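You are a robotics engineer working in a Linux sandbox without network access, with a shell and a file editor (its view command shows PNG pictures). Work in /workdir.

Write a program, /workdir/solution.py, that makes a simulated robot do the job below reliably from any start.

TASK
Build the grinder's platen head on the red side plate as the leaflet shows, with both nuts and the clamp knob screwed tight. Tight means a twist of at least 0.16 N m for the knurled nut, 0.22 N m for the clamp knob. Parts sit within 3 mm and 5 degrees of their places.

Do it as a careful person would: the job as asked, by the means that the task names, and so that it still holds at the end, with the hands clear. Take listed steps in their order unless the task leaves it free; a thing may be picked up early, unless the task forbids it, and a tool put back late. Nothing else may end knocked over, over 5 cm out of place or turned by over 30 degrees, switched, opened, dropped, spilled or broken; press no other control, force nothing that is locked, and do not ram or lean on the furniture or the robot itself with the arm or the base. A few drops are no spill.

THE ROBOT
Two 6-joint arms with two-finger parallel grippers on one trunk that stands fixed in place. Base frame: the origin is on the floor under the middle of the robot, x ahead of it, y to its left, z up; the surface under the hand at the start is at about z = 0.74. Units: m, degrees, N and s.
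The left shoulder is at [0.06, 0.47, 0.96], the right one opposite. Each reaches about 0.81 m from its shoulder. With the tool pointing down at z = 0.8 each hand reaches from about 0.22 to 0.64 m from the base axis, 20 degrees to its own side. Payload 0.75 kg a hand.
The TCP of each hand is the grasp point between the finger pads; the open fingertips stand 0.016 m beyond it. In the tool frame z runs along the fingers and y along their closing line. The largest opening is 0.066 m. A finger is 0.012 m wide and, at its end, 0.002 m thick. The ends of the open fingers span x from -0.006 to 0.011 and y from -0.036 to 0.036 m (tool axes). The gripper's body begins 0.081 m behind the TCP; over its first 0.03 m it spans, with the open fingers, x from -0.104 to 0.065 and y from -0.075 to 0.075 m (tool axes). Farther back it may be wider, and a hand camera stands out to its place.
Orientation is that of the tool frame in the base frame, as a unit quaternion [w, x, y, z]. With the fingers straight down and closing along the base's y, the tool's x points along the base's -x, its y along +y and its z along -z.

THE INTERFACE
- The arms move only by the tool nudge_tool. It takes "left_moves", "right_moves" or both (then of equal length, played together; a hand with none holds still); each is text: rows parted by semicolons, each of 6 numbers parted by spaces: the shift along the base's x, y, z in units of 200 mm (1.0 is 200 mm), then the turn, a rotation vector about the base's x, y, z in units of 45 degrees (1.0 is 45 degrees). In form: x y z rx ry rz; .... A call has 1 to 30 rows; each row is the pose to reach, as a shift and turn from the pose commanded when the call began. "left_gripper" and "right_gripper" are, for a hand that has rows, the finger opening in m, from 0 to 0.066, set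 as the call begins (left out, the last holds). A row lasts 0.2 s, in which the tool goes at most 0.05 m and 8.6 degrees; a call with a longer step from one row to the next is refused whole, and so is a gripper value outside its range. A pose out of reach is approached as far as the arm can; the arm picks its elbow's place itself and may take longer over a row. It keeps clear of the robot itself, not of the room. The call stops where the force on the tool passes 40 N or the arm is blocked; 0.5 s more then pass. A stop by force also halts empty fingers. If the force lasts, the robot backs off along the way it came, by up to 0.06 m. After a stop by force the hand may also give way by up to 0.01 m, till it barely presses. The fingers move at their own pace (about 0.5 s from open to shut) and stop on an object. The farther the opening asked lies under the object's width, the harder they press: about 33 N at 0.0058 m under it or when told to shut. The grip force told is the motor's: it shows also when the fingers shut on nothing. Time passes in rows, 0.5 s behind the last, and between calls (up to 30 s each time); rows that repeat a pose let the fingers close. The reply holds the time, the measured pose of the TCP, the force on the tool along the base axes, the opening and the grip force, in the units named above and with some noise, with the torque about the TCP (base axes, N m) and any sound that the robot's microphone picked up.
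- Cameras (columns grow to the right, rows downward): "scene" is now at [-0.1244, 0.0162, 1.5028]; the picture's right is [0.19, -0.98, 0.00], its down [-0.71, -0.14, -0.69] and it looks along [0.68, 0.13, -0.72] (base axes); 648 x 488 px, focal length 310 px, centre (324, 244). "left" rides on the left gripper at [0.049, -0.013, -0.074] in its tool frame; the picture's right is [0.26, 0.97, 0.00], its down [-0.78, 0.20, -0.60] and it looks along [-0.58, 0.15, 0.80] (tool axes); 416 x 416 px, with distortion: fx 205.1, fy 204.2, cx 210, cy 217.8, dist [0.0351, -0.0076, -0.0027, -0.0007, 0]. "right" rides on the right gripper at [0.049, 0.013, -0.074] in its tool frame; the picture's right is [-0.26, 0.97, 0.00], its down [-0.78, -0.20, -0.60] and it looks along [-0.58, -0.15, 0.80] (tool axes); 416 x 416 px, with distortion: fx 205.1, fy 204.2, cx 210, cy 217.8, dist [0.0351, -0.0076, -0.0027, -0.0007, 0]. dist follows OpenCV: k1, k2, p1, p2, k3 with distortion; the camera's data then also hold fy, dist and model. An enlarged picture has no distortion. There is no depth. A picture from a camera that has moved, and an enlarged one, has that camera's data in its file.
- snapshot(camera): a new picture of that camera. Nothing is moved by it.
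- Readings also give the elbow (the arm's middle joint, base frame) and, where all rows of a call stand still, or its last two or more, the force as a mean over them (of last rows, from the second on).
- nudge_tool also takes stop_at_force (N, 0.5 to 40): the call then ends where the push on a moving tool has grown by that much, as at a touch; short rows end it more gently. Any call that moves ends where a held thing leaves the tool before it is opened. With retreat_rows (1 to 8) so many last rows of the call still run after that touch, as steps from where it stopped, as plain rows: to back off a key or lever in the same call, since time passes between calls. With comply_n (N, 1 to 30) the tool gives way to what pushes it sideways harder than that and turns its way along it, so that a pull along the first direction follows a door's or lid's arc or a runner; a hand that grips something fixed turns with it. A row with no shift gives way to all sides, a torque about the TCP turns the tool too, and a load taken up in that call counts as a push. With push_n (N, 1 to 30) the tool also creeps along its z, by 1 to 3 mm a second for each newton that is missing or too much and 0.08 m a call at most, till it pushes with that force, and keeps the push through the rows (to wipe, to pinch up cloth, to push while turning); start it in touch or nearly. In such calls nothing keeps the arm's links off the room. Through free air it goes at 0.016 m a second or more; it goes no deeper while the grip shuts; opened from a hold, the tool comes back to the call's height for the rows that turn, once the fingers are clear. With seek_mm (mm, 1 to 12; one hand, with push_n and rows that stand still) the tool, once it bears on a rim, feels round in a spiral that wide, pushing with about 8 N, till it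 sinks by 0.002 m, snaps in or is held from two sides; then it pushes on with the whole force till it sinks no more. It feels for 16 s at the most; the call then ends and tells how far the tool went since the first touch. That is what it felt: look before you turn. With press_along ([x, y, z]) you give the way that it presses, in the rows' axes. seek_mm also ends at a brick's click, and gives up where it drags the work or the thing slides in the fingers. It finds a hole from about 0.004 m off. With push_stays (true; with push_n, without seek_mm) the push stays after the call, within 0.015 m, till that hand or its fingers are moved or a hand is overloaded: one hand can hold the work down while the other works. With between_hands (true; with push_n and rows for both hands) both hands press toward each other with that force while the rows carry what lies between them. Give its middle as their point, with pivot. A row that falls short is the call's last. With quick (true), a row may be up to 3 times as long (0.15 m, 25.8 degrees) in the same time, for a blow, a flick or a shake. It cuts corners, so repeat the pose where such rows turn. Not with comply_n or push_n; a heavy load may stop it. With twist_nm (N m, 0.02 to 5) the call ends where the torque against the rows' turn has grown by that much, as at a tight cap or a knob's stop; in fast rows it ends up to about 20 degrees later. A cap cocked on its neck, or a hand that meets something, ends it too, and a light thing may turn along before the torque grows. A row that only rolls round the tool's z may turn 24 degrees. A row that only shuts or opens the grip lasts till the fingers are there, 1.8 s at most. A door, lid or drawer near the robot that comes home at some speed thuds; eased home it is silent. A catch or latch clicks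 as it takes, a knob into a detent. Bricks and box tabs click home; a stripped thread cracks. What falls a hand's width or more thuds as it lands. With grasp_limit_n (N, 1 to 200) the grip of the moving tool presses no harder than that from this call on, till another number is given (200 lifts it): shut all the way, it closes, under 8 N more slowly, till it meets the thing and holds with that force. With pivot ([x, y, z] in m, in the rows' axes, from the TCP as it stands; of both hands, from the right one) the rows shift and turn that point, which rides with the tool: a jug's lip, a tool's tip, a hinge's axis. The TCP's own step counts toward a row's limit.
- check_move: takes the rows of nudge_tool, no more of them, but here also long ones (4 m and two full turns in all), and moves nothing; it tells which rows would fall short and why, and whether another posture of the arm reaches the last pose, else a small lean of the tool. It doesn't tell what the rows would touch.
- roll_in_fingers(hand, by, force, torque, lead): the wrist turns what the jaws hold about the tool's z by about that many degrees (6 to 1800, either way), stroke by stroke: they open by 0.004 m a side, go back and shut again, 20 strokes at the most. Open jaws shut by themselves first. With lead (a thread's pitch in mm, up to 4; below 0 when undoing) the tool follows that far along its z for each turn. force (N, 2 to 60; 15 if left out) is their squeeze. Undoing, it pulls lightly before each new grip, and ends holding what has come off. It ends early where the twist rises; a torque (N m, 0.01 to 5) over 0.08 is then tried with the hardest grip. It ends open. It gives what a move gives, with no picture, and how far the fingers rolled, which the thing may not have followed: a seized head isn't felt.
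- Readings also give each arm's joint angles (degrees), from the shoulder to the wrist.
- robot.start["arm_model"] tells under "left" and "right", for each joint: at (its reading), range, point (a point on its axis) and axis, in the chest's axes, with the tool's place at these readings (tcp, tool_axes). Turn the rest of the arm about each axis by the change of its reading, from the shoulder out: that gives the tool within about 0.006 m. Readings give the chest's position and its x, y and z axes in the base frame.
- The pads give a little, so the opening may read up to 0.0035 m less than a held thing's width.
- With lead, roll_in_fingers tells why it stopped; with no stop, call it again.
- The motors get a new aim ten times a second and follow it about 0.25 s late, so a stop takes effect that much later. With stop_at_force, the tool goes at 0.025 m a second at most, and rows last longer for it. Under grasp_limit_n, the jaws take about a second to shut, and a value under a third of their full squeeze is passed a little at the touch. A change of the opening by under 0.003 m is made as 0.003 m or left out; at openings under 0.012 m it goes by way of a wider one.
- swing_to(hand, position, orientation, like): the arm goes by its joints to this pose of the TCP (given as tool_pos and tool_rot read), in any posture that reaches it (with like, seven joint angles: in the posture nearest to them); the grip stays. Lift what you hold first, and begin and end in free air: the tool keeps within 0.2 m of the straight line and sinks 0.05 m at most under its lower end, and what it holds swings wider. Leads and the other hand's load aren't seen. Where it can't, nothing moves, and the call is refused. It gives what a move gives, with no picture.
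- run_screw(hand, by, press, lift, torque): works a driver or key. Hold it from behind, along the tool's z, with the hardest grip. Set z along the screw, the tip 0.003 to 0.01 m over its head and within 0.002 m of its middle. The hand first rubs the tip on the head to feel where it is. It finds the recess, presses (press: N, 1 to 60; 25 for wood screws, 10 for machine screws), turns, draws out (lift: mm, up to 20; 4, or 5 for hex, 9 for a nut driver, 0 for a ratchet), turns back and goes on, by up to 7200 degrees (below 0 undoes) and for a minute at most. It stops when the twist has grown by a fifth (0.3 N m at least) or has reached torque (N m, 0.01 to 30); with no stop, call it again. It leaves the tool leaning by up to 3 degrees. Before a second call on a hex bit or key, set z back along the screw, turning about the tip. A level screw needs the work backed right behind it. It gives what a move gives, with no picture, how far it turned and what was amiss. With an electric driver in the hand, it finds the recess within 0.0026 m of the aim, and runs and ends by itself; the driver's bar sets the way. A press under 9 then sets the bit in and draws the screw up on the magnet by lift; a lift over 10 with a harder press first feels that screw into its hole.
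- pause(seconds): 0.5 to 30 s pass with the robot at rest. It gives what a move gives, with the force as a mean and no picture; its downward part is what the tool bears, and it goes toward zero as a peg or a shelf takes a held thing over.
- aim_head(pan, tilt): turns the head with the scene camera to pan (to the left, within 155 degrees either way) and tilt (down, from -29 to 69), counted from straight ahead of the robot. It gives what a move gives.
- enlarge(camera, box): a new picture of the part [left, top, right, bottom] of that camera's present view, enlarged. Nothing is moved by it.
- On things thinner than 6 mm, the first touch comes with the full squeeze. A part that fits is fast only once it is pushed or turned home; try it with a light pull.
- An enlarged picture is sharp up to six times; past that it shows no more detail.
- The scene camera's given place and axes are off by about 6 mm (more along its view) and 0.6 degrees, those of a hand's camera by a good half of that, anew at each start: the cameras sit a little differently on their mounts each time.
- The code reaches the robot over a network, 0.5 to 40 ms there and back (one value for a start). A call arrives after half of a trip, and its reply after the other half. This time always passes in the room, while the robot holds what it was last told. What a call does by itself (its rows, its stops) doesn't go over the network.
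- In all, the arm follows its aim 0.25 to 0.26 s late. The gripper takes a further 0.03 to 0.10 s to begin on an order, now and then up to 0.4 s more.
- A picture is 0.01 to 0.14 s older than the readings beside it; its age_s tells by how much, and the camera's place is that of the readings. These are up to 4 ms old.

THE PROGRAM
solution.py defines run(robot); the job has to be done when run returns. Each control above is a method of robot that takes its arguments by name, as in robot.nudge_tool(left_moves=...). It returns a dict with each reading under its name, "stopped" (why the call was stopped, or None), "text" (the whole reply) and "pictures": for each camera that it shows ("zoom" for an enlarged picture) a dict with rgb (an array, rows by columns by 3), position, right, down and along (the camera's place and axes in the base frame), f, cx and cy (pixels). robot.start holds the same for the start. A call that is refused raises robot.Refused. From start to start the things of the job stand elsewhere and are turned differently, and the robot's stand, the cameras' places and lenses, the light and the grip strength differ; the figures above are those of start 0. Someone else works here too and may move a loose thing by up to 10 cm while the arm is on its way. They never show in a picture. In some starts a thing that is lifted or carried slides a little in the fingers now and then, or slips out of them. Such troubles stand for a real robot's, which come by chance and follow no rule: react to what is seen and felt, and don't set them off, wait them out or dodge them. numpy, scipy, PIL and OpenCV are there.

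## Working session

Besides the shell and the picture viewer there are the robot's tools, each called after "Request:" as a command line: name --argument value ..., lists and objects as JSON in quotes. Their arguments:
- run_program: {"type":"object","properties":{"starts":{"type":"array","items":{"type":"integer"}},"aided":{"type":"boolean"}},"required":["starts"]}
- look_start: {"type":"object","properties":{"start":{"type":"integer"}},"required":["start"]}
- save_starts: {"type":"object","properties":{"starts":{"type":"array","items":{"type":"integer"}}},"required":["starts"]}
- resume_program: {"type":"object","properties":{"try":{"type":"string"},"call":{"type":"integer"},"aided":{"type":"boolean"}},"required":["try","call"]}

Start 0 reads:
clock: 0.0
left_tool_pos: [0.3205, 0.151, 1.0125]
left_tool_rot: [-0.007, 0.001, 1.0, 0.009]
left_ft_force: [-0.6, 0.2, 0.1]
left_ft_torque: [-0.01, -0.01, -0.02]
left_opening: 0.066
left_gripper_force: 0.0
left_joint angles: [50.8, 11.4, 0.0, 84.3, 0.0, 85.6, 50.6]
left_elbow: [0.1341, 0.379, 1.242]
right_tool_pos: [0.3647, -0.2032, 1.0129]
right_tool_rot: [-0.008, -0.002, 1.0, -0.007]
right_ft_force: [-0.7, -1.0, 0.6]
right_ft_torque: [0.04, 0.01, 0.0]
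right_opening: 0.066
right_gripper_force: 0.1
right_joint angles: [41.2, 10.1, 0.0, 86.1, 0.0, 85.1, 40.9]
right_elbow: [0.1442, -0.3971, 1.2452]
chest position: [-0.0, 0.0, 0.96]
chest axes: [[1.0, 0.0, 0.0], [0.0, 1.0, 0.0], [0.0, 0.0, 1.0]]
head pan, tilt: [11.1, 46.4]
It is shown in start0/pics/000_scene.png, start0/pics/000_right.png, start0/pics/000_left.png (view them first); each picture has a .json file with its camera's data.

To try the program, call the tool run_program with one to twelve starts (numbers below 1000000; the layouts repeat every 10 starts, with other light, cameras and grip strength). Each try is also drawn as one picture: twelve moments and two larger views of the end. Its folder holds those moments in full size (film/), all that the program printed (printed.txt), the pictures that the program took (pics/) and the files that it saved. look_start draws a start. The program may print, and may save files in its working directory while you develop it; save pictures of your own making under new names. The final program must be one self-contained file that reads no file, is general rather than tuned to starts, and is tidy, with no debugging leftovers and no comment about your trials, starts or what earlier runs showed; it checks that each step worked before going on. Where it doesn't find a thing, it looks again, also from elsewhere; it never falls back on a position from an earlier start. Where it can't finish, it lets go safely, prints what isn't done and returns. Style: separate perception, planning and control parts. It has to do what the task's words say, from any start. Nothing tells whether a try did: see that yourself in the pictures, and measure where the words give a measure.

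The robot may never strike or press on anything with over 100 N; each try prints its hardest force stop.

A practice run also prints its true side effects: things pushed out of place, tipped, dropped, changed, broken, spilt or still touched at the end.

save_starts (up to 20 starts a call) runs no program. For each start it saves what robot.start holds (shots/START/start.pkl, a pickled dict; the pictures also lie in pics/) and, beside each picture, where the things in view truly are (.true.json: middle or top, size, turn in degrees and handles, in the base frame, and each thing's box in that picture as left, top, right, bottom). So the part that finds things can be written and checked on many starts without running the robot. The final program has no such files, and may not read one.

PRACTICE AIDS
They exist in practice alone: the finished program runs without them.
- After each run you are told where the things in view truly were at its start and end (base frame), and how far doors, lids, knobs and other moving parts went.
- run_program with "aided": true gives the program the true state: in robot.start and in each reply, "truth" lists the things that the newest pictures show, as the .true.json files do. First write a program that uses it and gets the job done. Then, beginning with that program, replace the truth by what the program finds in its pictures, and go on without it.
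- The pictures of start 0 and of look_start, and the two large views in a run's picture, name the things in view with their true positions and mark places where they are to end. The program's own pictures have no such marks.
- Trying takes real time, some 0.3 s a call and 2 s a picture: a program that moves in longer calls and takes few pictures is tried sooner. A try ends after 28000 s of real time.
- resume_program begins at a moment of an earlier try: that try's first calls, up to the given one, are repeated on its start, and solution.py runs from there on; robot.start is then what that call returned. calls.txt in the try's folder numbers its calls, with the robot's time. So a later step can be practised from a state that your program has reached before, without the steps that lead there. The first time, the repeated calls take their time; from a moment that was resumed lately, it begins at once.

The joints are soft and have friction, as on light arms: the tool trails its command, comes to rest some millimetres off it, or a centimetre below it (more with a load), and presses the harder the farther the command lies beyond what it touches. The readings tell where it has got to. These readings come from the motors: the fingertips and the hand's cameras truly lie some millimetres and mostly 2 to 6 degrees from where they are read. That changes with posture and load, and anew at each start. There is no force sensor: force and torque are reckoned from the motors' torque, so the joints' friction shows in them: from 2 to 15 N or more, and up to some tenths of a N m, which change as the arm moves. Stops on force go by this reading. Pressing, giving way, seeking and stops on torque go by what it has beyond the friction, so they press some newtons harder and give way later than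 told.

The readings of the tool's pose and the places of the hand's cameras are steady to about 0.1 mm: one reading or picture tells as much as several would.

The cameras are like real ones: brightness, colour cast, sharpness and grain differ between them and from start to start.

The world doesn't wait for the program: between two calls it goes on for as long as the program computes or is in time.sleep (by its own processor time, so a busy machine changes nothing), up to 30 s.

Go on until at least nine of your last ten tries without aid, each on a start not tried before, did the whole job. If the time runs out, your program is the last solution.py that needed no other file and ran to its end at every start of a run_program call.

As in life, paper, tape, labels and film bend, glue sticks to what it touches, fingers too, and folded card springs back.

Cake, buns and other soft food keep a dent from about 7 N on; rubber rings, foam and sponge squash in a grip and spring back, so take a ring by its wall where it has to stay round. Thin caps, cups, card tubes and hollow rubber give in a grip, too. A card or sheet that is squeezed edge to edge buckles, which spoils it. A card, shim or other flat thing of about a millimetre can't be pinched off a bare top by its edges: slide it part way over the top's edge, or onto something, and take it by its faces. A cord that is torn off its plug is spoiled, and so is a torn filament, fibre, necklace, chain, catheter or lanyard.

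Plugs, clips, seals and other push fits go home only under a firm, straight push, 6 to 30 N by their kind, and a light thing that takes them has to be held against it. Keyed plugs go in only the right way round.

```bash
cd /workdir && ls -laR . | head -50 && cat start0/pics/*.json; nproc; free -g; python3 -V; pip list 2>/dev/null
```

```text
.:
total 16
drwxr-xr-x  4 agent agent 4096 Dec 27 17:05 .
drwxr-xr-x 22 root  root  4096 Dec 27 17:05 ..
drwxr-xr-x  2 agent agent 4096 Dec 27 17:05 pics
drwxr-xr-x  3 agent agent 4096 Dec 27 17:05 start0

./pics:
total 8
drwxr-xr-x 2 agent agent 4096 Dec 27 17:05 .
drwxr-xr-x 4 agent agent 4096 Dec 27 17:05 ..

./start0:
total 12
drwxr-xr-x 3 agent agent 4096 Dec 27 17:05 .
drwxr-xr-x 4 agent agent 4096 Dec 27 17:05 ..
drwxr-xr-x 2 agent agent 4096 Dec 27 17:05 pics

./start0/pics:
total 868
drwxr-xr-x 2 agent agent   4096 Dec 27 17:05 .
drwxr-xr-x 3 agent agent   4096 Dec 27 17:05 ..
-rw-r--r-- 1 agent agent    274 Jan  1  1970 000_left.json
-rw-r--r-- 1 agent agent 239094 Jan  1  1970 000_left.png
-rw-r--r-- 1 agent agent    278 Jan  1  1970 000_right.json
-rw-r--r-- 1 agent agent 213138 Jan  1  1970 000_right.png
-rw-r--r-- 1 agent agent    198 Jan  1  1970 000_scene.json
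-rw-r--r-- 1 agent agent 405966 Jan  1  1970 000_scene.png
{"position": [0.2719, 0.1362, 1.087], "right": [-0.2522, 0.9674, 0.0232], "down": [0.7847, 0.1904, 0.59], "along": [0.5663, 0.167, -0.8071], "f": 205.1, "cx": 210.0, "cy": 217.8, "fy": 204.2, "dist": [0.0351, -0.0076, -0.0027, -0.0007, 0], "model": "radial", "age_s": 0.102}{"position": [0.3176, -0.19, 1.0876], "right": [0.253, 0.9674, -0.0163], "down": [0.7852, -0.1954, 0.5877], "along": [0.5653, -0.1615, -0.8089], "f": 205.1, "cx": 210.0, "cy": 217.8, "fy": 204.2, "dist": [0.0351, -0.0076, -0.0027, -0.0007, 0], "model": "radial", "age_s": 0.104}{"position": [-0.1244, 0.0162, 1.5028], "right": [0.1918, -0.9814, 0.0], "down": [-0.7112, -0.139, -0.6891], "along": [0.6763, 0.1322, -0.7247], "f": 310.3, "cx": 324.0, "cy": 244.0, "age_s": 0.111}2
               total        used        free      shared  buff/cache   available
Mem:               3           0           3           0           0           3
Swap:              0           0           0
Python 3.13.15
```

View /workdir/start0/pics/000_scene.png

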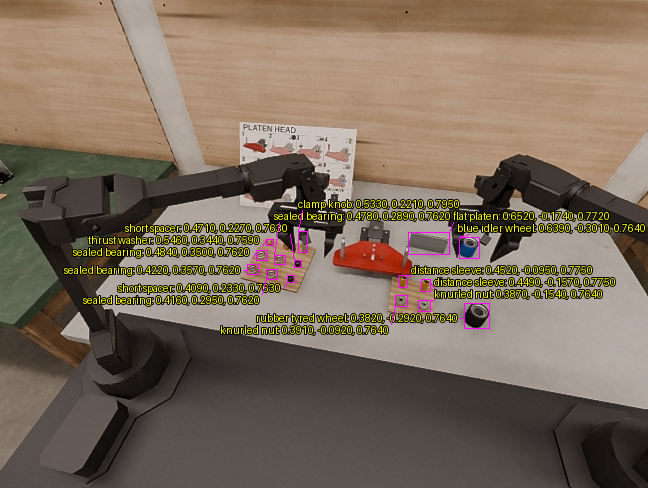

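View /workdir/start0/pics/000_right.png

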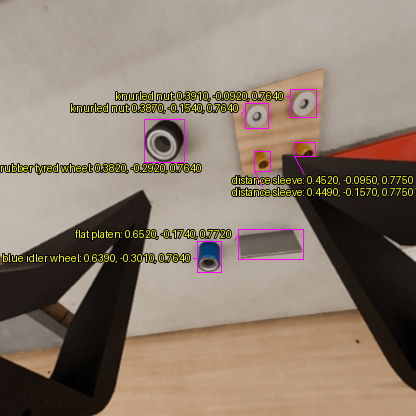

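View /workdir/start0/pics/000_left.png

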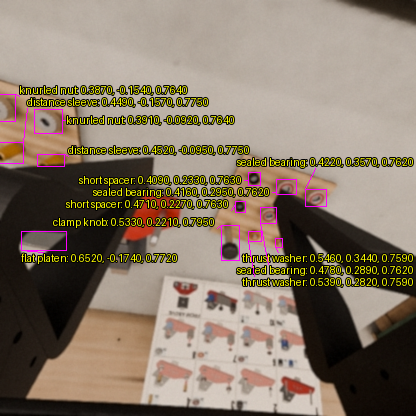

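Request:
save_starts --starts '[0,1,2,3,4,5,6,7,8,9]'

```text
shots/0: start.pkl, pics/000_scene.true.json, pics/000_right.true.json, pics/000_left.true.json
shots/1: start.pkl, pics/000_scene.true.json, pics/000_right.true.json, pics/000_left.true.json
shots/2: start.pkl, pics/000_scene.true.json, pics/000_right.true.json, pics/000_left.true.json
shots/3: start.pkl, pics/000_scene.true.json, pics/000_right.true.json, pics/000_left.true.json
shots/4: start.pkl, pics/000_scene.true.json, pics/000_right.true.json, pics/000_left.true.json
shots/5: start.pkl, pics/000_scene.true.json, pics/000_right.true.json, pics/000_left.true.json
shots/6: start.pkl, pics/000_scene.true.json, pics/000_right.true.json, pics/000_left.true.json
shots/7: start.pkl, pics/000_scene.true.json, pics/000_right.true.json, pics/000_left.true.json
shots/8: start.pkl, pics/000_scene.true.json, pics/000_right.true.json, pics/000_left.true.json
shots/9: start.pkl, pics/000_scene.true.json, pics/000_right.true.json, pics/000_left.true.json
```

Request:
look_start --start 1

```text
clock: 0.0
left_tool_pos: [0.3343, 0.1131, 1.0122]
left_tool_rot: [-0.006, 0.002, 1.0, 0.008]
left_ft_force: [-0.5, -0.5, 0.6]
left_ft_torque: [0.0, 0.02, 0.01]
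left_opening: 0.0659
left_gripper_force: 0.1
left_joint angles: [52.4, 19.0, 0.0, 73.3, 0.0, 88.8, 52.2]
left_elbow: [0.154, 0.3479, 1.224]
right_tool_pos: [0.3509, -0.2266, 1.041]
right_tool_rot: [-0.008, -0.002, 1.0, -0.006]
right_ft_force: [-0.4, -0.4, -0.3]
right_ft_torque: [-0.01, -0.01, 0.0]
right_opening: 0.0659
right_gripper_force: 0.0
right_joint angles: [39.9, 4.6, 0.0, 87.9, 0.1, 88.7, 39.7]
right_elbow: [0.124, -0.4161, 1.2539]
chest position: [-0.0002, 0.0, 0.96]
chest axes: [[1.0, -0.0002, 0.0], [0.0002, 1.0, 0.0], [0.0, 0.0, 1.0]]
head pan, tilt: [-11.7, 51.9]
pictures: runs/002_start1/pics/000_scene.png, runs/002_start1/pics/000_right.png, runs/002_start1/pics/000_left.png
```

```bash
cd /workdir && cat shots/0/pics/000_scene.true.json; echo; python3 -c "
import pickle
d=pickle.load(open('shots/0/start.pkl','rb'))
for k,v in d.items():
    if k=='pictures':
        for c,p in v.items(): print(c,{a:(b if a!='rgb' else b.shape) for a,b in p.items()})
    else: print(k,':',v)
"; python3 -c "
import numpy, scipy, cv2, PIL; print(numpy.__version__, scipy.__version__, cv2.__version__, PIL.__version__)"; python3 -c "import matplotlib" ; ls shots/0 shots/0/pics
```

```text
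{"time_s": 0.0, "things": [{"name": "short spacer", "centre": [0.409, 0.233, 0.763], "size": [0.02, 0.02, 0.012], "yaw": -96.0, "tilt": 0, "foot_top_z": [0.757, 0.769], "box": [287, 275, 294, 282]}, {"name": "sealed bearing", "centre": [0.422, 0.357, 0.762], "size": [0.032, 0.032, 0.01], "yaw": -96.0, "tilt": 0, "foot_top_z": [0.757, 0.767], "box": [247, 264, 258, 274]}, {"name": "distance sleeve", "centre": [0.452, -0.095, 0.775], "size": [0.018, 0.018, 0.036], "yaw": -93.0, "tilt": 0, "foot_top_z": [0.757, 0.793], "box": [399, 275, 407, 287]}, {"name": "rubber tyred wheel", "centre": [0.382, -0.292, 0.764], "size": [0.051, 0.051, 0.048], "yaw": -77.0, "tilt": 0, "foot_top_z": [0.74, 0.788], "box": [464, 303, 489, 328]}, {"name": "sealed bearing", "centre": [0.484, 0.35, 0.762], "size": [0.032, 0.032, 0.01], "yaw": -96.0, "tilt": 0, "foot_top_z": [0.757, 0.767], "box": [256, 250, 267, 260]}, {"name": "thrust washer", "centre": [0.546, 0.344, 0.759], "size": [0.024, 0.024, 0.005], "yaw": -96.0, "tilt": 0, "foot_top_z": [0.757, 0.762], "box": [266, 239, 273, 245]}, {"name": "short spacer", "centre": [0.471, 0.227, 0.763], "size": [0.02, 0.02, 0.012], "yaw": -96.0, "tilt": 0, "foot_top_z": [0.757, 0.769], "box": [294, 260, 301, 267]}, {"name": "sealed bearing", "centre": [0.416, 0.295, 0.762], "size": [0.032, 0.032, 0.01], "yaw": -96.0, "tilt": 0, "foot_top_z": [0.757, 0.767], "box": [266, 269, 277, 279]}, {"name": "distance sleeve", "centre": [0.449, -0.157, 0.775], "size": [0.018, 0.018, 0.036], "yaw": -93.0, "tilt": 0, "foot_top_z": [0.757, 0.793], "box": [421, 279, 430, 291]}, {"name": "blue idler wheel", "centre": [0.639, -0.301, 0.764], "size": [0.051, 0.051, 0.048], "yaw": -71.0, "tilt": 0, "foot_top_z": [0.74, 0.788], "box": [459, 237, 479, 258]}, {"name": "sealed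 bearing", "centre": [0.478, 0.289, 0.762], "size": [0.032, 0.032, 0.01], "yaw": -96.0, "tilt": 0, "foot_top_z": [0.757, 0.767], "box": [274, 255, 285, 264]}, {"name": "thrust washer", "centre": [0.539, 0.282, 0.759], "size": [0.024, 0.024, 0.005], "yaw": -96.0, "tilt": 0, "foot_top_z": [0.757, 0.762]}, {"name": "flat platen", "centre": [0.652, -0.174, 0.772], "size": [0.116, 0.057, 0.064], "yaw": -96.0, "tilt": 0, "foot_top_z": [0.74, 0.804], "box": [408, 232, 449, 254]}, {"name": "knurled nut", "centre": [0.391, -0.092, 0.764], "size": [0.03, 0.03, 0.014], "yaw": -93.0, "tilt": 0, "foot_top_z": [0.757, 0.771], "box": [395, 295, 407, 306]}, {"name": "knurled nut", "centre": [0.387, -0.154, 0.764], "size": [0.03, 0.03, 0.014], "yaw": -93.0, "tilt": 0, "foot_top_z": [0.757, 0.771], "box": [418, 300, 430, 311]}, {"name": "clamp knob", "centre": [0.533, 0.221, 0.795], "size": [0.034, 0.034, 0.077], "yaw": -96.0, "tilt": 0, "foot_top_z": [0.757, 0.834], "box": [298, 231, 307, 252]}]}
stopped : None
text : clock: 0.0
left_tool_pos: [0.3205, 0.151, 1.0125]
left_tool_rot: [-0.007, 0.001, 1.0, 0.009]
left_ft_force: [-0.6, 0.2, 0.1]
left_ft_torque: [-0.01, -0.01, -0.02]
left_opening: 0.066
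left_gripper_force: 0.0
left_joint angles: [50.8, 11.4, 0.0, 84.3, 0.0, 85.6, 50.6]
left_elbow: [0.1341, 0.379, 1.242]
right_tool_pos: [0.3647, -0.2032, 1.0129]
right_tool_rot: [-0.008, -0.002, 1.0, -0.007]
right_ft_force: [-0.7, -1.0, 0.6]
right_ft_torque: [0.04, 0.01, 0.0]
right_opening: 0.066
right_gripper_force: 0.1
right_joint angles: [41.2, 10.1, 0.0, 86.1, 0.0, 85.1, 40.9]
right_elbow: [0.1442, -0.3971, 1.2452]
chest position: [-0.0, 0.0, 0.96]
chest axes: [[1.0, 0.0, 0.0], [0.0, 1.0, 0.0], [0.0, 0.0, 1.0]]
head pan, tilt: [11.1, 46.4]
clock : 0.0
left_tool_pos : [0.3205, 0.151, 1.0125]
left_tool_rot : [-0.007, 0.001, 1.0, 0.009]
left_ft_force : [-0.6, 0.2, 0.1]
left_ft_torque : [-0.01, -0.01, -0.02]
left_opening : 0.066
left_gripper_force : 0.0
left_joint angles : [50.8, 11.4, 0.0, 84.3, 0.0, 85.6, 50.6]
left_elbow : [0.1341, 0.379, 1.242]
right_tool_pos : [0.3647, -0.2032, 1.0129]
right_tool_rot : [-0.008, -0.002, 1.0, -0.007]
right_ft_force : [-0.7, -1.0, 0.6]
right_ft_torque : [0.04, 0.01, 0.0]
right_opening : 0.066
right_gripper_force : 0.1
right_joint angles : [41.2, 10.1, 0.0, 86.1, 0.0, 85.1, 40.9]
right_elbow : [0.1442, -0.3971, 1.2452]
chest position : [-0.0, 0.0, 0.96]
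chest axes : [[1.0, 0.0, 0.0], [0.0, 1.0, 0.0], [0.0, 0.0, 1.0]]
head pan, tilt : [11.1, 46.4]
scene {'position': array([-0.1244,  0.0162,  1.5028]), 'right': array([ 0.1918, -0.9814,  0.    ]), 'down': array([-0.7112, -0.139 , -0.6891]), 'along': array([ 0.6763,  0.1322, -0.7247]), 'f': 310.3, 'cx': 324.0, 'cy': 244.0, 'age_s': 0.111, 'rgb': (488, 648, 3)}
right {'position': array([ 0.3176, -0.19  ,  1.0876]), 'right': array([ 0.253 ,  0.9674, -0.0163]), 'down': array([ 0.7852, -0.1954,  0.5877]), 'along': array([ 0.5653, -0.1615, -0.8089]), 'f': 205.1, 'cx': 210.0, 'cy': 217.8, 'fy': 204.2, 'dist': array([ 0.0351, -0.0076, -0.0027, -0.0007,  0.    ]), 'model': 'radial', 'age_s': 0.104, 'rgb': (416, 416, 3)}
left {'position': array([0.2719, 0.1362, 1.087 ]), 'right': array([-0.2522,  0.9674,  0.0232]), 'down': array([0.7847, 0.1904, 0.59  ]), 'along': array([ 0.5663,  0.167 , -0.8071]), 'f': 205.1, 'cx': 210.0, 'cy': 217.8, 'fy': 204.2, 'dist': array([ 0.0351, -0.0076, -0.0027, -0.0007,  0.    ]), 'model': 'radial', 'age_s': 0.102, 'rgb': (416, 416, 3)}
arm_model : {'left': {'at': [50.78, 11.43, 0.0, 84.29, -0.01, 85.61, 50.58], 'range': [[-175.0, 175.0], [-104.0, 70.0], [0.0, 0.0], [2.0, 178.0], [-175.0, 175.0], [-105.0, 126.0], [-175.0, 175.0]], 'point': [[0.06, 0.47, -0.048], [0.06, 0.47, 0.0], [0.06, 0.47, 0.0], [0.1345, 0.3787, 0.2823], [0.2603, 0.2246, 0.2623], [0.3232, 0.1475, 0.2523], [0.3217, 0.1494, 0.1476]], 'axis': [[0.0, 0.0, -1.0], [0.7747, 0.6323, 0.0], [0.0, 0.0, 0.0], [0.7747, 0.6323, 0.0], [-0.6292, 0.7708, 0.0997], [0.7747, 0.6323, 0.0002], [0.0146, -0.0181, 0.9997]], 'slides': [False, False, False, False, False, False, False], 'tcp': [0.3204, 0.1511, 0.0526], 'tool_axes': [[-0.9999, 0.0025, 0.0138], [0.0028, 0.9998, 0.0181], [-0.0138, 0.0181, -0.9997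]]}, 'right': {'at': [41.22, 10.07, 0.0, 86.1, -0.02, 85.08, 40.95], 'range': [[-175.0, 175.0], [-104.0, 70.0], [0.0, 0.0], [2.0, 178.0], [-175.0, 175.0], [-105.0, 126.0], [-175.0, 175.0]], 'point': [[0.06, -0.47, -0.0481], [0.06, -0.47, 0.0], [0.06, -0.47, 0.0], [0.1436, -0.3968, 0.285], [0.2932, -0.2658, 0.2634], [0.3679, -0.2003, 0.2527], [0.3662, -0.2018, 0.148]], 'axis': [[0.0, 0.0, 1.0], [-0.6589, 0.7522, 0.0], [0.0, 0.0, 0.0], [-0.6589, 0.7522, 0.0], [0.7479, 0.6551, -0.1076], [-0.6589, 0.7522, -0.0004], [-0.0162, -0.0147, -0.9998]], 'slides': [False, False, False, False, False, False, False], 'tcp': [0.3648, -0.2032, 0.053], 'tool_axes': [[-0.9999, -0.0039, 0.0155], [-0.0041, 0.9999, -0.0147], [-0.0154, -0.0147, -0.9998]]}}
2.3.5 1.16.1 4.12.0 12.3.0
shots/0:
pics
start.pkl

shots/0/pics:
000_left.json
000_left.png
000_left.true.json
000_right.json
000_right.png
000_right.true.json
000_scene.json
000_scene.png
000_scene.true.jsonTraceback (most recent call last):
  File "<string>", line 1, in <module>
    import matplotlib
ModuleNotFoundError: No module named 'matplotlib'
```

View /workdir/runs/002_start1/pics/000_scene.png

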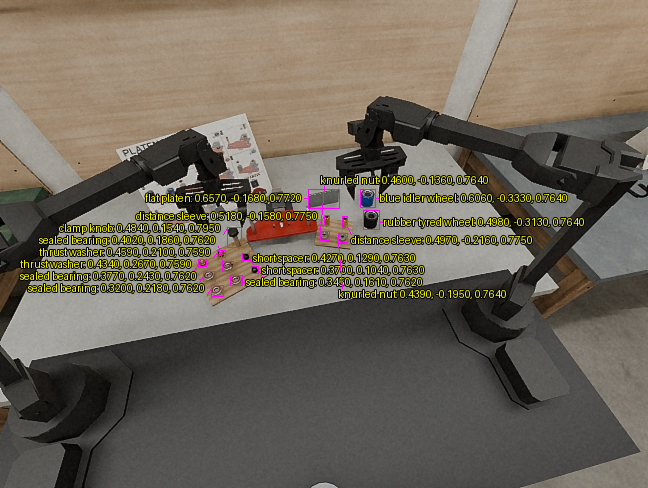

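```bash
cd /workdir && cat > solution.py <<'EOF'
import numpy as np, time
from PIL import Image
def save(r,name,cam='zoom'):
    Image.fromarray(r['pictures'][cam]['rgb']).save(name+'.png')
    print(name,{k:(v if k!='rgb' else v.shape) for k,v in r['pictures'][cam].items()})
def rows(d,n):
    return '; '.join(' '.join('%.4f'%(x*(i+1)/n) for x in d) for i in range(n))
def run(robot):
    print([a for a in dir(robot) if not a.startswith('_')])
    r=robot.nudge_tool(left_moves=rows([-0.1,1.6,0,0,0,0],10),right_moves=rows([-0.3,-1.4,0,0,0,0],10))
    print(r['text'], r.keys(), r['pictures'].keys())
    r=robot.snapshot(camera='scene'); save(r,'scene','scene')
    r=robot.enlarge(camera='scene',box=[236,118,360,212]); save(r,'leaf')
    print(r['text'])
    for i,b in enumerate([[238,120,300,166],[296,120,358,166],[238,162,300,210],[296,162,358,210]]):
        r=robot.enlarge(camera='scene',box=b); save(r,'leaf%d'%i)
    r=robot.enlarge(camera='scene',box=[320,205,428,286]); save(r,'plate')
    r=robot.enlarge(camera='scene',box=[225,215,333,296]); save(r,'trayL')
    r=robot.enlarge(camera='scene',box=[380,225,510,335]); save(r,'trayR')
EOF
```

```text
(no output)
```

Request:
run_program --starts '[0]' --aided true

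```text
start 0: the program ran to its end; ended at 5 s after 10 calls; force stops 0; side effects: none; picture: runs/003_start0/film.png
truly, at the start (base frame, m): short spacer middle [0.409, 0.233, 0.763], turned -96.0 degrees; sealed bearing middle [0.422, 0.357, 0.762], turned -96.0 degrees; distance sleeve middle [0.452, -0.095, 0.775], turned -93.0 degrees; rubber tyred wheel middle [0.382, -0.292, 0.764], turned -77.0 degrees; sealed bearing middle [0.484, 0.35, 0.762], turned -96.0 degrees; thrust washer middle [0.546, 0.344, 0.759], turned -96.0 degrees; short spacer middle [0.471, 0.227, 0.763], turned -96.0 degrees; sealed bearing middle [0.416, 0.295, 0.762], turned -96.0 degrees; distance sleeve middle [0.449, -0.157, 0.775], turned -93.0 degrees; blue idler wheel middle [0.639, -0.301, 0.764], turned -71.0 degrees; sealed bearing middle [0.478, 0.289, 0.762], turned -96.0 degrees; thrust washer middle [0.539, 0.282, 0.759], turned -96.0 degrees; flat platen middle [0.652, -0.174, 0.772], turned -96.0 degrees; knurled nut middle [0.391, -0.092, 0.764], turned -93.0 degrees; knurled nut middle [0.387, -0.154, 0.764], turned -93.0 degrees; clamp knob middle [0.533, 0.221, 0.795], turned -96.0 degrees
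truly, at the end (base frame, m): short spacer middle [0.409, 0.233, 0.763], turned -96.0 degrees; sealed bearing middle [0.422, 0.357, 0.762], turned -96.0 degrees; distance sleeve middle [0.452, -0.095, 0.775], turned -93.0 degrees; rubber tyred wheel middle [0.382, -0.292, 0.764], turned -77.0 degrees; sealed bearing middle [0.484, 0.35, 0.762], turned -96.0 degrees; thrust washer middle [0.546, 0.344, 0.759], turned -96.0 degrees; short spacer middle [0.471, 0.227, 0.763], turned -96.0 degrees; sealed bearing middle [0.416, 0.295, 0.762], turned -96.0 degrees; distance sleeve middle [0.449, -0.157, 0.775], turned -93.0 degrees; blue idler wheel middle [0.639, -0.301, 0.764], turned -71.0 degrees; sealed bearing middle [0.478, 0.289, 0.762], turned -96.0 degrees; thrust washer middle [0.539, 0.282, 0.759], turned -96.0 degrees; flat platen middle [0.652, -0.174, 0.772], turned -96.0 degrees; knurled nut middle [0.391, -0.092, 0.764], turned -93.0 degrees; knurled nut middle [0.387, -0.154, 0.764], turned -93.0 degrees; clamp knob middle [0.533, 0.221, 0.795], turned -96.0 degrees
axes', 'head pan, tilt', 'truth', 'pictures']) dict_keys([])
scene {'position': array([-0.1244,  0.0162,  1.5028]), 'right': array([ 0.1918, -0.9814,  0.    ]), 'down': array([-0.7112, -0.139 , -0.6891]), 'along': array([ 0.6763,  0.1322, -0.7247]), 'f': 310.3, 'cx': 324.0, 'cy': 244.0, 'age_s': 0.127, 'rgb': (488, 648, 3)}
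leaf {'position': array([-0.1244,  0.0162,  1.5028]), 'right': array([ 0.1918, -0.9814,  0.    ]), 'down': array([-0.7113, -0.139 , -0.6891]), 'along': array([ 0.6763,  0.1322, -0.7247]), 'f': 1611.2, 'cx': 459.0, 'cy': 654.1, 'age_s': 0.111, 'rgb': (488, 648, 3)}
5.19 times; it has an f, cx and cy of its own
leaf0 {'position': array([-0.1244,  0.0162,  1.5028]), 'right': array([ 0.1918, -0.9814,  0.    ]), 'down': array([-0.7113, -0.139 , -0.6891]), 'along': array([ 0.6763,  0.1322, -0.7247]), 'f': 3243.6, 'cx': 898.8, 'cy': 1299.6, 'age_s': 0.109, 'rgb': (488, 648, 3)}
leaf1 {'position': array([-0.1244,  0.0162,  1.5028]), 'right': array([ 0.1918, -0.9814,  0.    ]), 'down': array([-0.7112, -0.139 , -0.6891]), 'along': array([ 0.6763,  0.1322, -0.7247]), 'f': 3243.6, 'cx': 292.6, 'cy': 1299.6, 'age_s': 0.107, 'rgb': (488, 648, 3)}
leaf2 {'position': array([-0.1244,  0.0162,  1.5028]), 'right': array([ 0.1918, -0.9814,  0.    ]), 'down': array([-0.7112, -0.139 , -0.6891]), 'along': array([ 0.6763,  0.1322, -0.7247]), 'f': 3155.2, 'cx': 883.2, 'cy': 833.7, 'age_s': 0.112, 'rgb': (488, 648, 3)}
leaf3 {'position': array([-0.1244,  0.0162,  1.5028]), 'right': array([ 0.1918, -0.9814,  0.    ]), 'down': array([-0.7112, -0.139 , -0.6891]), 'along': array([ 0.6763,  0.1322, -0.7247]), 'f': 3155.2, 'cx': 293.5, 'cy': 833.7, 'age_s': 0.116, 'rgb': (488, 648, 3)}
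plate {'position': array([-0.1244,  0.0162,  1.5028]), 'right': array([ 0.1918, -0.9814,  0.    ]), 'down': array([-0.7112, -0.139 , -0.6891]), 'along': array([ 0.6763,  0.1322, -0.7247]), 'f': 1862.1, 'cx': 24.0, 'cy': 235.0, 'age_s': 0.117, 'rgb': (488, 648, 3)}
trayL {'position': array([-0.1244,  0.0162,  1.5028]), 'right': array([ 0.1918, -0.9814,  0.    ]), 'down': array([-0.7112, -0.139 , -0.6891]), 'along': array([ 0.6763,  0.1322, -0.7247]), 'f': 1862.1, 'cx': 594.0, 'cy': 175.0, 'age_s': 0.112, 'rgb': (488, 648, 3)}
trayR {'position': array([-0.1244,  0.0162,  1.5028]), 'right': array([ 0.1918, -0.9814,  0.    ]), 'down': array([-0.7112, -0.139 , -0.6891]), 'along': array([ 0.6763,  0.1322, -0.7247]), 'f': 1376.8, 'cx': -212.8, 'cy': 84.3, 'age_s': 0.127, 'rgb': (488, 648, 3)}
```

```bash
cd /workdir && ls -R runs/003_start0 | head -60; cat runs/003_start0/printed.txt | head -30; cat runs/003_start0/calls.txt
```

```text
runs/003_start0:
calls.txt
film
film.png
leaf.png
leaf0.png
leaf1.png
leaf2.png
leaf3.png
pics
plate.png
printed.txt
scene.png
solution.py
trayL.png
trayR.png

runs/003_start0/film:
00_0s.png
01_0s.png
02_0s.png
03_3s.png
04_3s.png
05_3s.png
06_3s.png
07_3s.png
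08_3s.png
09_5s.png
10_5s.png
11_5s.png

runs/003_start0/pics:
000_left.json
000_left.png
000_right.json
000_right.png
000_scene.json
000_scene.png
002_scene.json
002_scene.png
003_zoom.json
003_zoom.png
004_zoom.json
004_zoom.png
005_zoom.json
005_zoom.png
006_zoom.json
006_zoom.png
007_zoom.json
007_zoom.png
008_zoom.json
008_zoom.png
009_zoom.json
009_zoom.png
010_zoom.json
010_zoom.png
['Refused', 'start']
clock: 2.5
left_tool_pos: [0.3016, 0.4684, 1.0172]
left_tool_rot: [-0.008, 0.0, 1.0, 0.003]
left_ft_force: [3.9, -1.5, 1.0]
left_ft_torque: [-0.04, -0.02, 0.06]
left_opening: 0.066
left_gripper_force: 0.0
left_joint angles: [0.7, -21.0, 0.0, 119.5, -0.3, 82.4, 0.6]
left_elbow: [0.0081, 0.471, 1.261]
right_tool_pos: [0.3058, -0.4808, 1.0161]
right_tool_rot: [-0.008, -0.001, 1.0, -0.001]
right_ft_force: [3.8, -0.6, 1.2]
right_ft_torque: [0.11, -0.05, -0.05]
right_opening: 0.066
right_gripper_force: 0.1
right_joint angles: [-2.4, -20.1, 0.0, 119.0, -0.1, 82.0, -2.6]
right_elbow: [0.013, -0.4681, 1.2621]
left joints allow a turn about the tool's z of: [170.0, -170.0]
right joints allow a turn about the tool's z of: [170.0, -170.0]
chest position: [-0.0, 0.0, 0.96]
chest axes: [[1.0, 0.0, 0.0], [0.0, 1.0, 0.0], [0.0, 0.0, 1.0]]
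head pan, tilt: [11.1, 46.4] dict_keys(['stopped', 'text', 'clock', 'left_tool_pos', 'left_tool_rot', 'left_ft_force', 'left_ft_torque', 'left_opening', 'left_gripper_force', 'left_joint angles', 'left_elbow', 'right_tool_pos', 'right_tool_rot', 'right_ft_force', 'right_ft_torque', 'right_opening', 'right_gripper_force', 'right_joint angles', 'right_elbow', "left joints allow a turn about the tool's z of", "right joints allow a turn about the tool's z of", 'chest position', 'chest axes', 'head pan, tilt', 'truth', 'pictures']) dict_keys([])
scene {'position': array([-0.1244,  0.0162,  1.5028]), 'right': array([ 0.1918, -0.9814,  0.    ]), 'down': array([-0.7112, -0.139 , -0.6891]), 'along': array([ 0.6763,  0.1322, -0.7247]), 'f': 310.3, 'cx': 324.0, 'cy': 244.0, 'age_s': 0.127, 'rgb': (488, 648, 3)}
leaf {'position': array([-0.1244,  0.0162,  1.5028]), 'right': array([ 0.1918, -0.9814,  0.    ]), 'down': array([-0.7113, -0.139 , -0.6891]), 'along': array([ 0.6763,  0.1322, -0.7247]), 'f': 1611.2, 'cx': 459.0, 'cy': 654.1, 'age_s': 0.111, 'rgb': (488, 648, 3)}
5.19 times; it has an f, cx and cy of its own
leaf0 {'position': array([-0.1244,  0.0162,  1.5028]), 'right': array([ 0.1918, -0.9814,  0.    ]), 'down': array([-0.7113, -0.139 , -0.6891]), 'along': array([ 0.6763,  0.1322, -0.7247]), 'f': 3243.6, 'cx': 898.8, 'cy': 1299.6, 'age_s': 0.109, 'rgb': (488, 648, 3)}
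leaf1 {'position': array([-0.1244,  0.0162,  1.5028]), 'right': array([ 0.1918, -0.9814,  0.    ]), 'down': array([-0.7112, -0.139 , -0.6891]), 'along': array([ 0.6763,  0.1322, -0.7247]), 'f': 3243.6, 'cx': 292.6, 'cy': 1299.6, 'age_s': 0.107, 'rgb': (488, 648, 3)}
leaf2 {'position': array([-0.1244,  0.0162,  1.5028]), 'right': array([ 0.1918, -0.9814,  0.    ]), 'down': array([-0.7112, -0.139 , -0.6891]), 'along': array([ 0.6763,  0.1322, -0.7247]), 'f': 3155.2, 'cx': 883.2, 'cy': 833.7, 'age_s': 0.112, 'rgb': (488, 648, 3)}
leaf3 {'position': array([-0.1244,  0.0162,  1.5028]), 'right': array([ 0.1918, -0.9814,  0.    ]), 'down': array([-0.7112, -0.139 , -0.6891]), 'along': array([ 0.6763,  0.1322, -0.7247]), 'f': 3155.2, 'cx': 293.5, 'cy': 833.7, 'age_s': 0.116, 'rgb': (488, 648, 3)}
1 2.5 s nudge_tool
2 2.6 s snapshot
3 2.8 s enlarge
4 3.0 s enlarge
5 3.3 s enlarge
6 3.5 s enlarge
7 3.8 s enlarge
8 4.0 s enlarge
9 4.3 s enlarge
10 4.6 s enlarge
```

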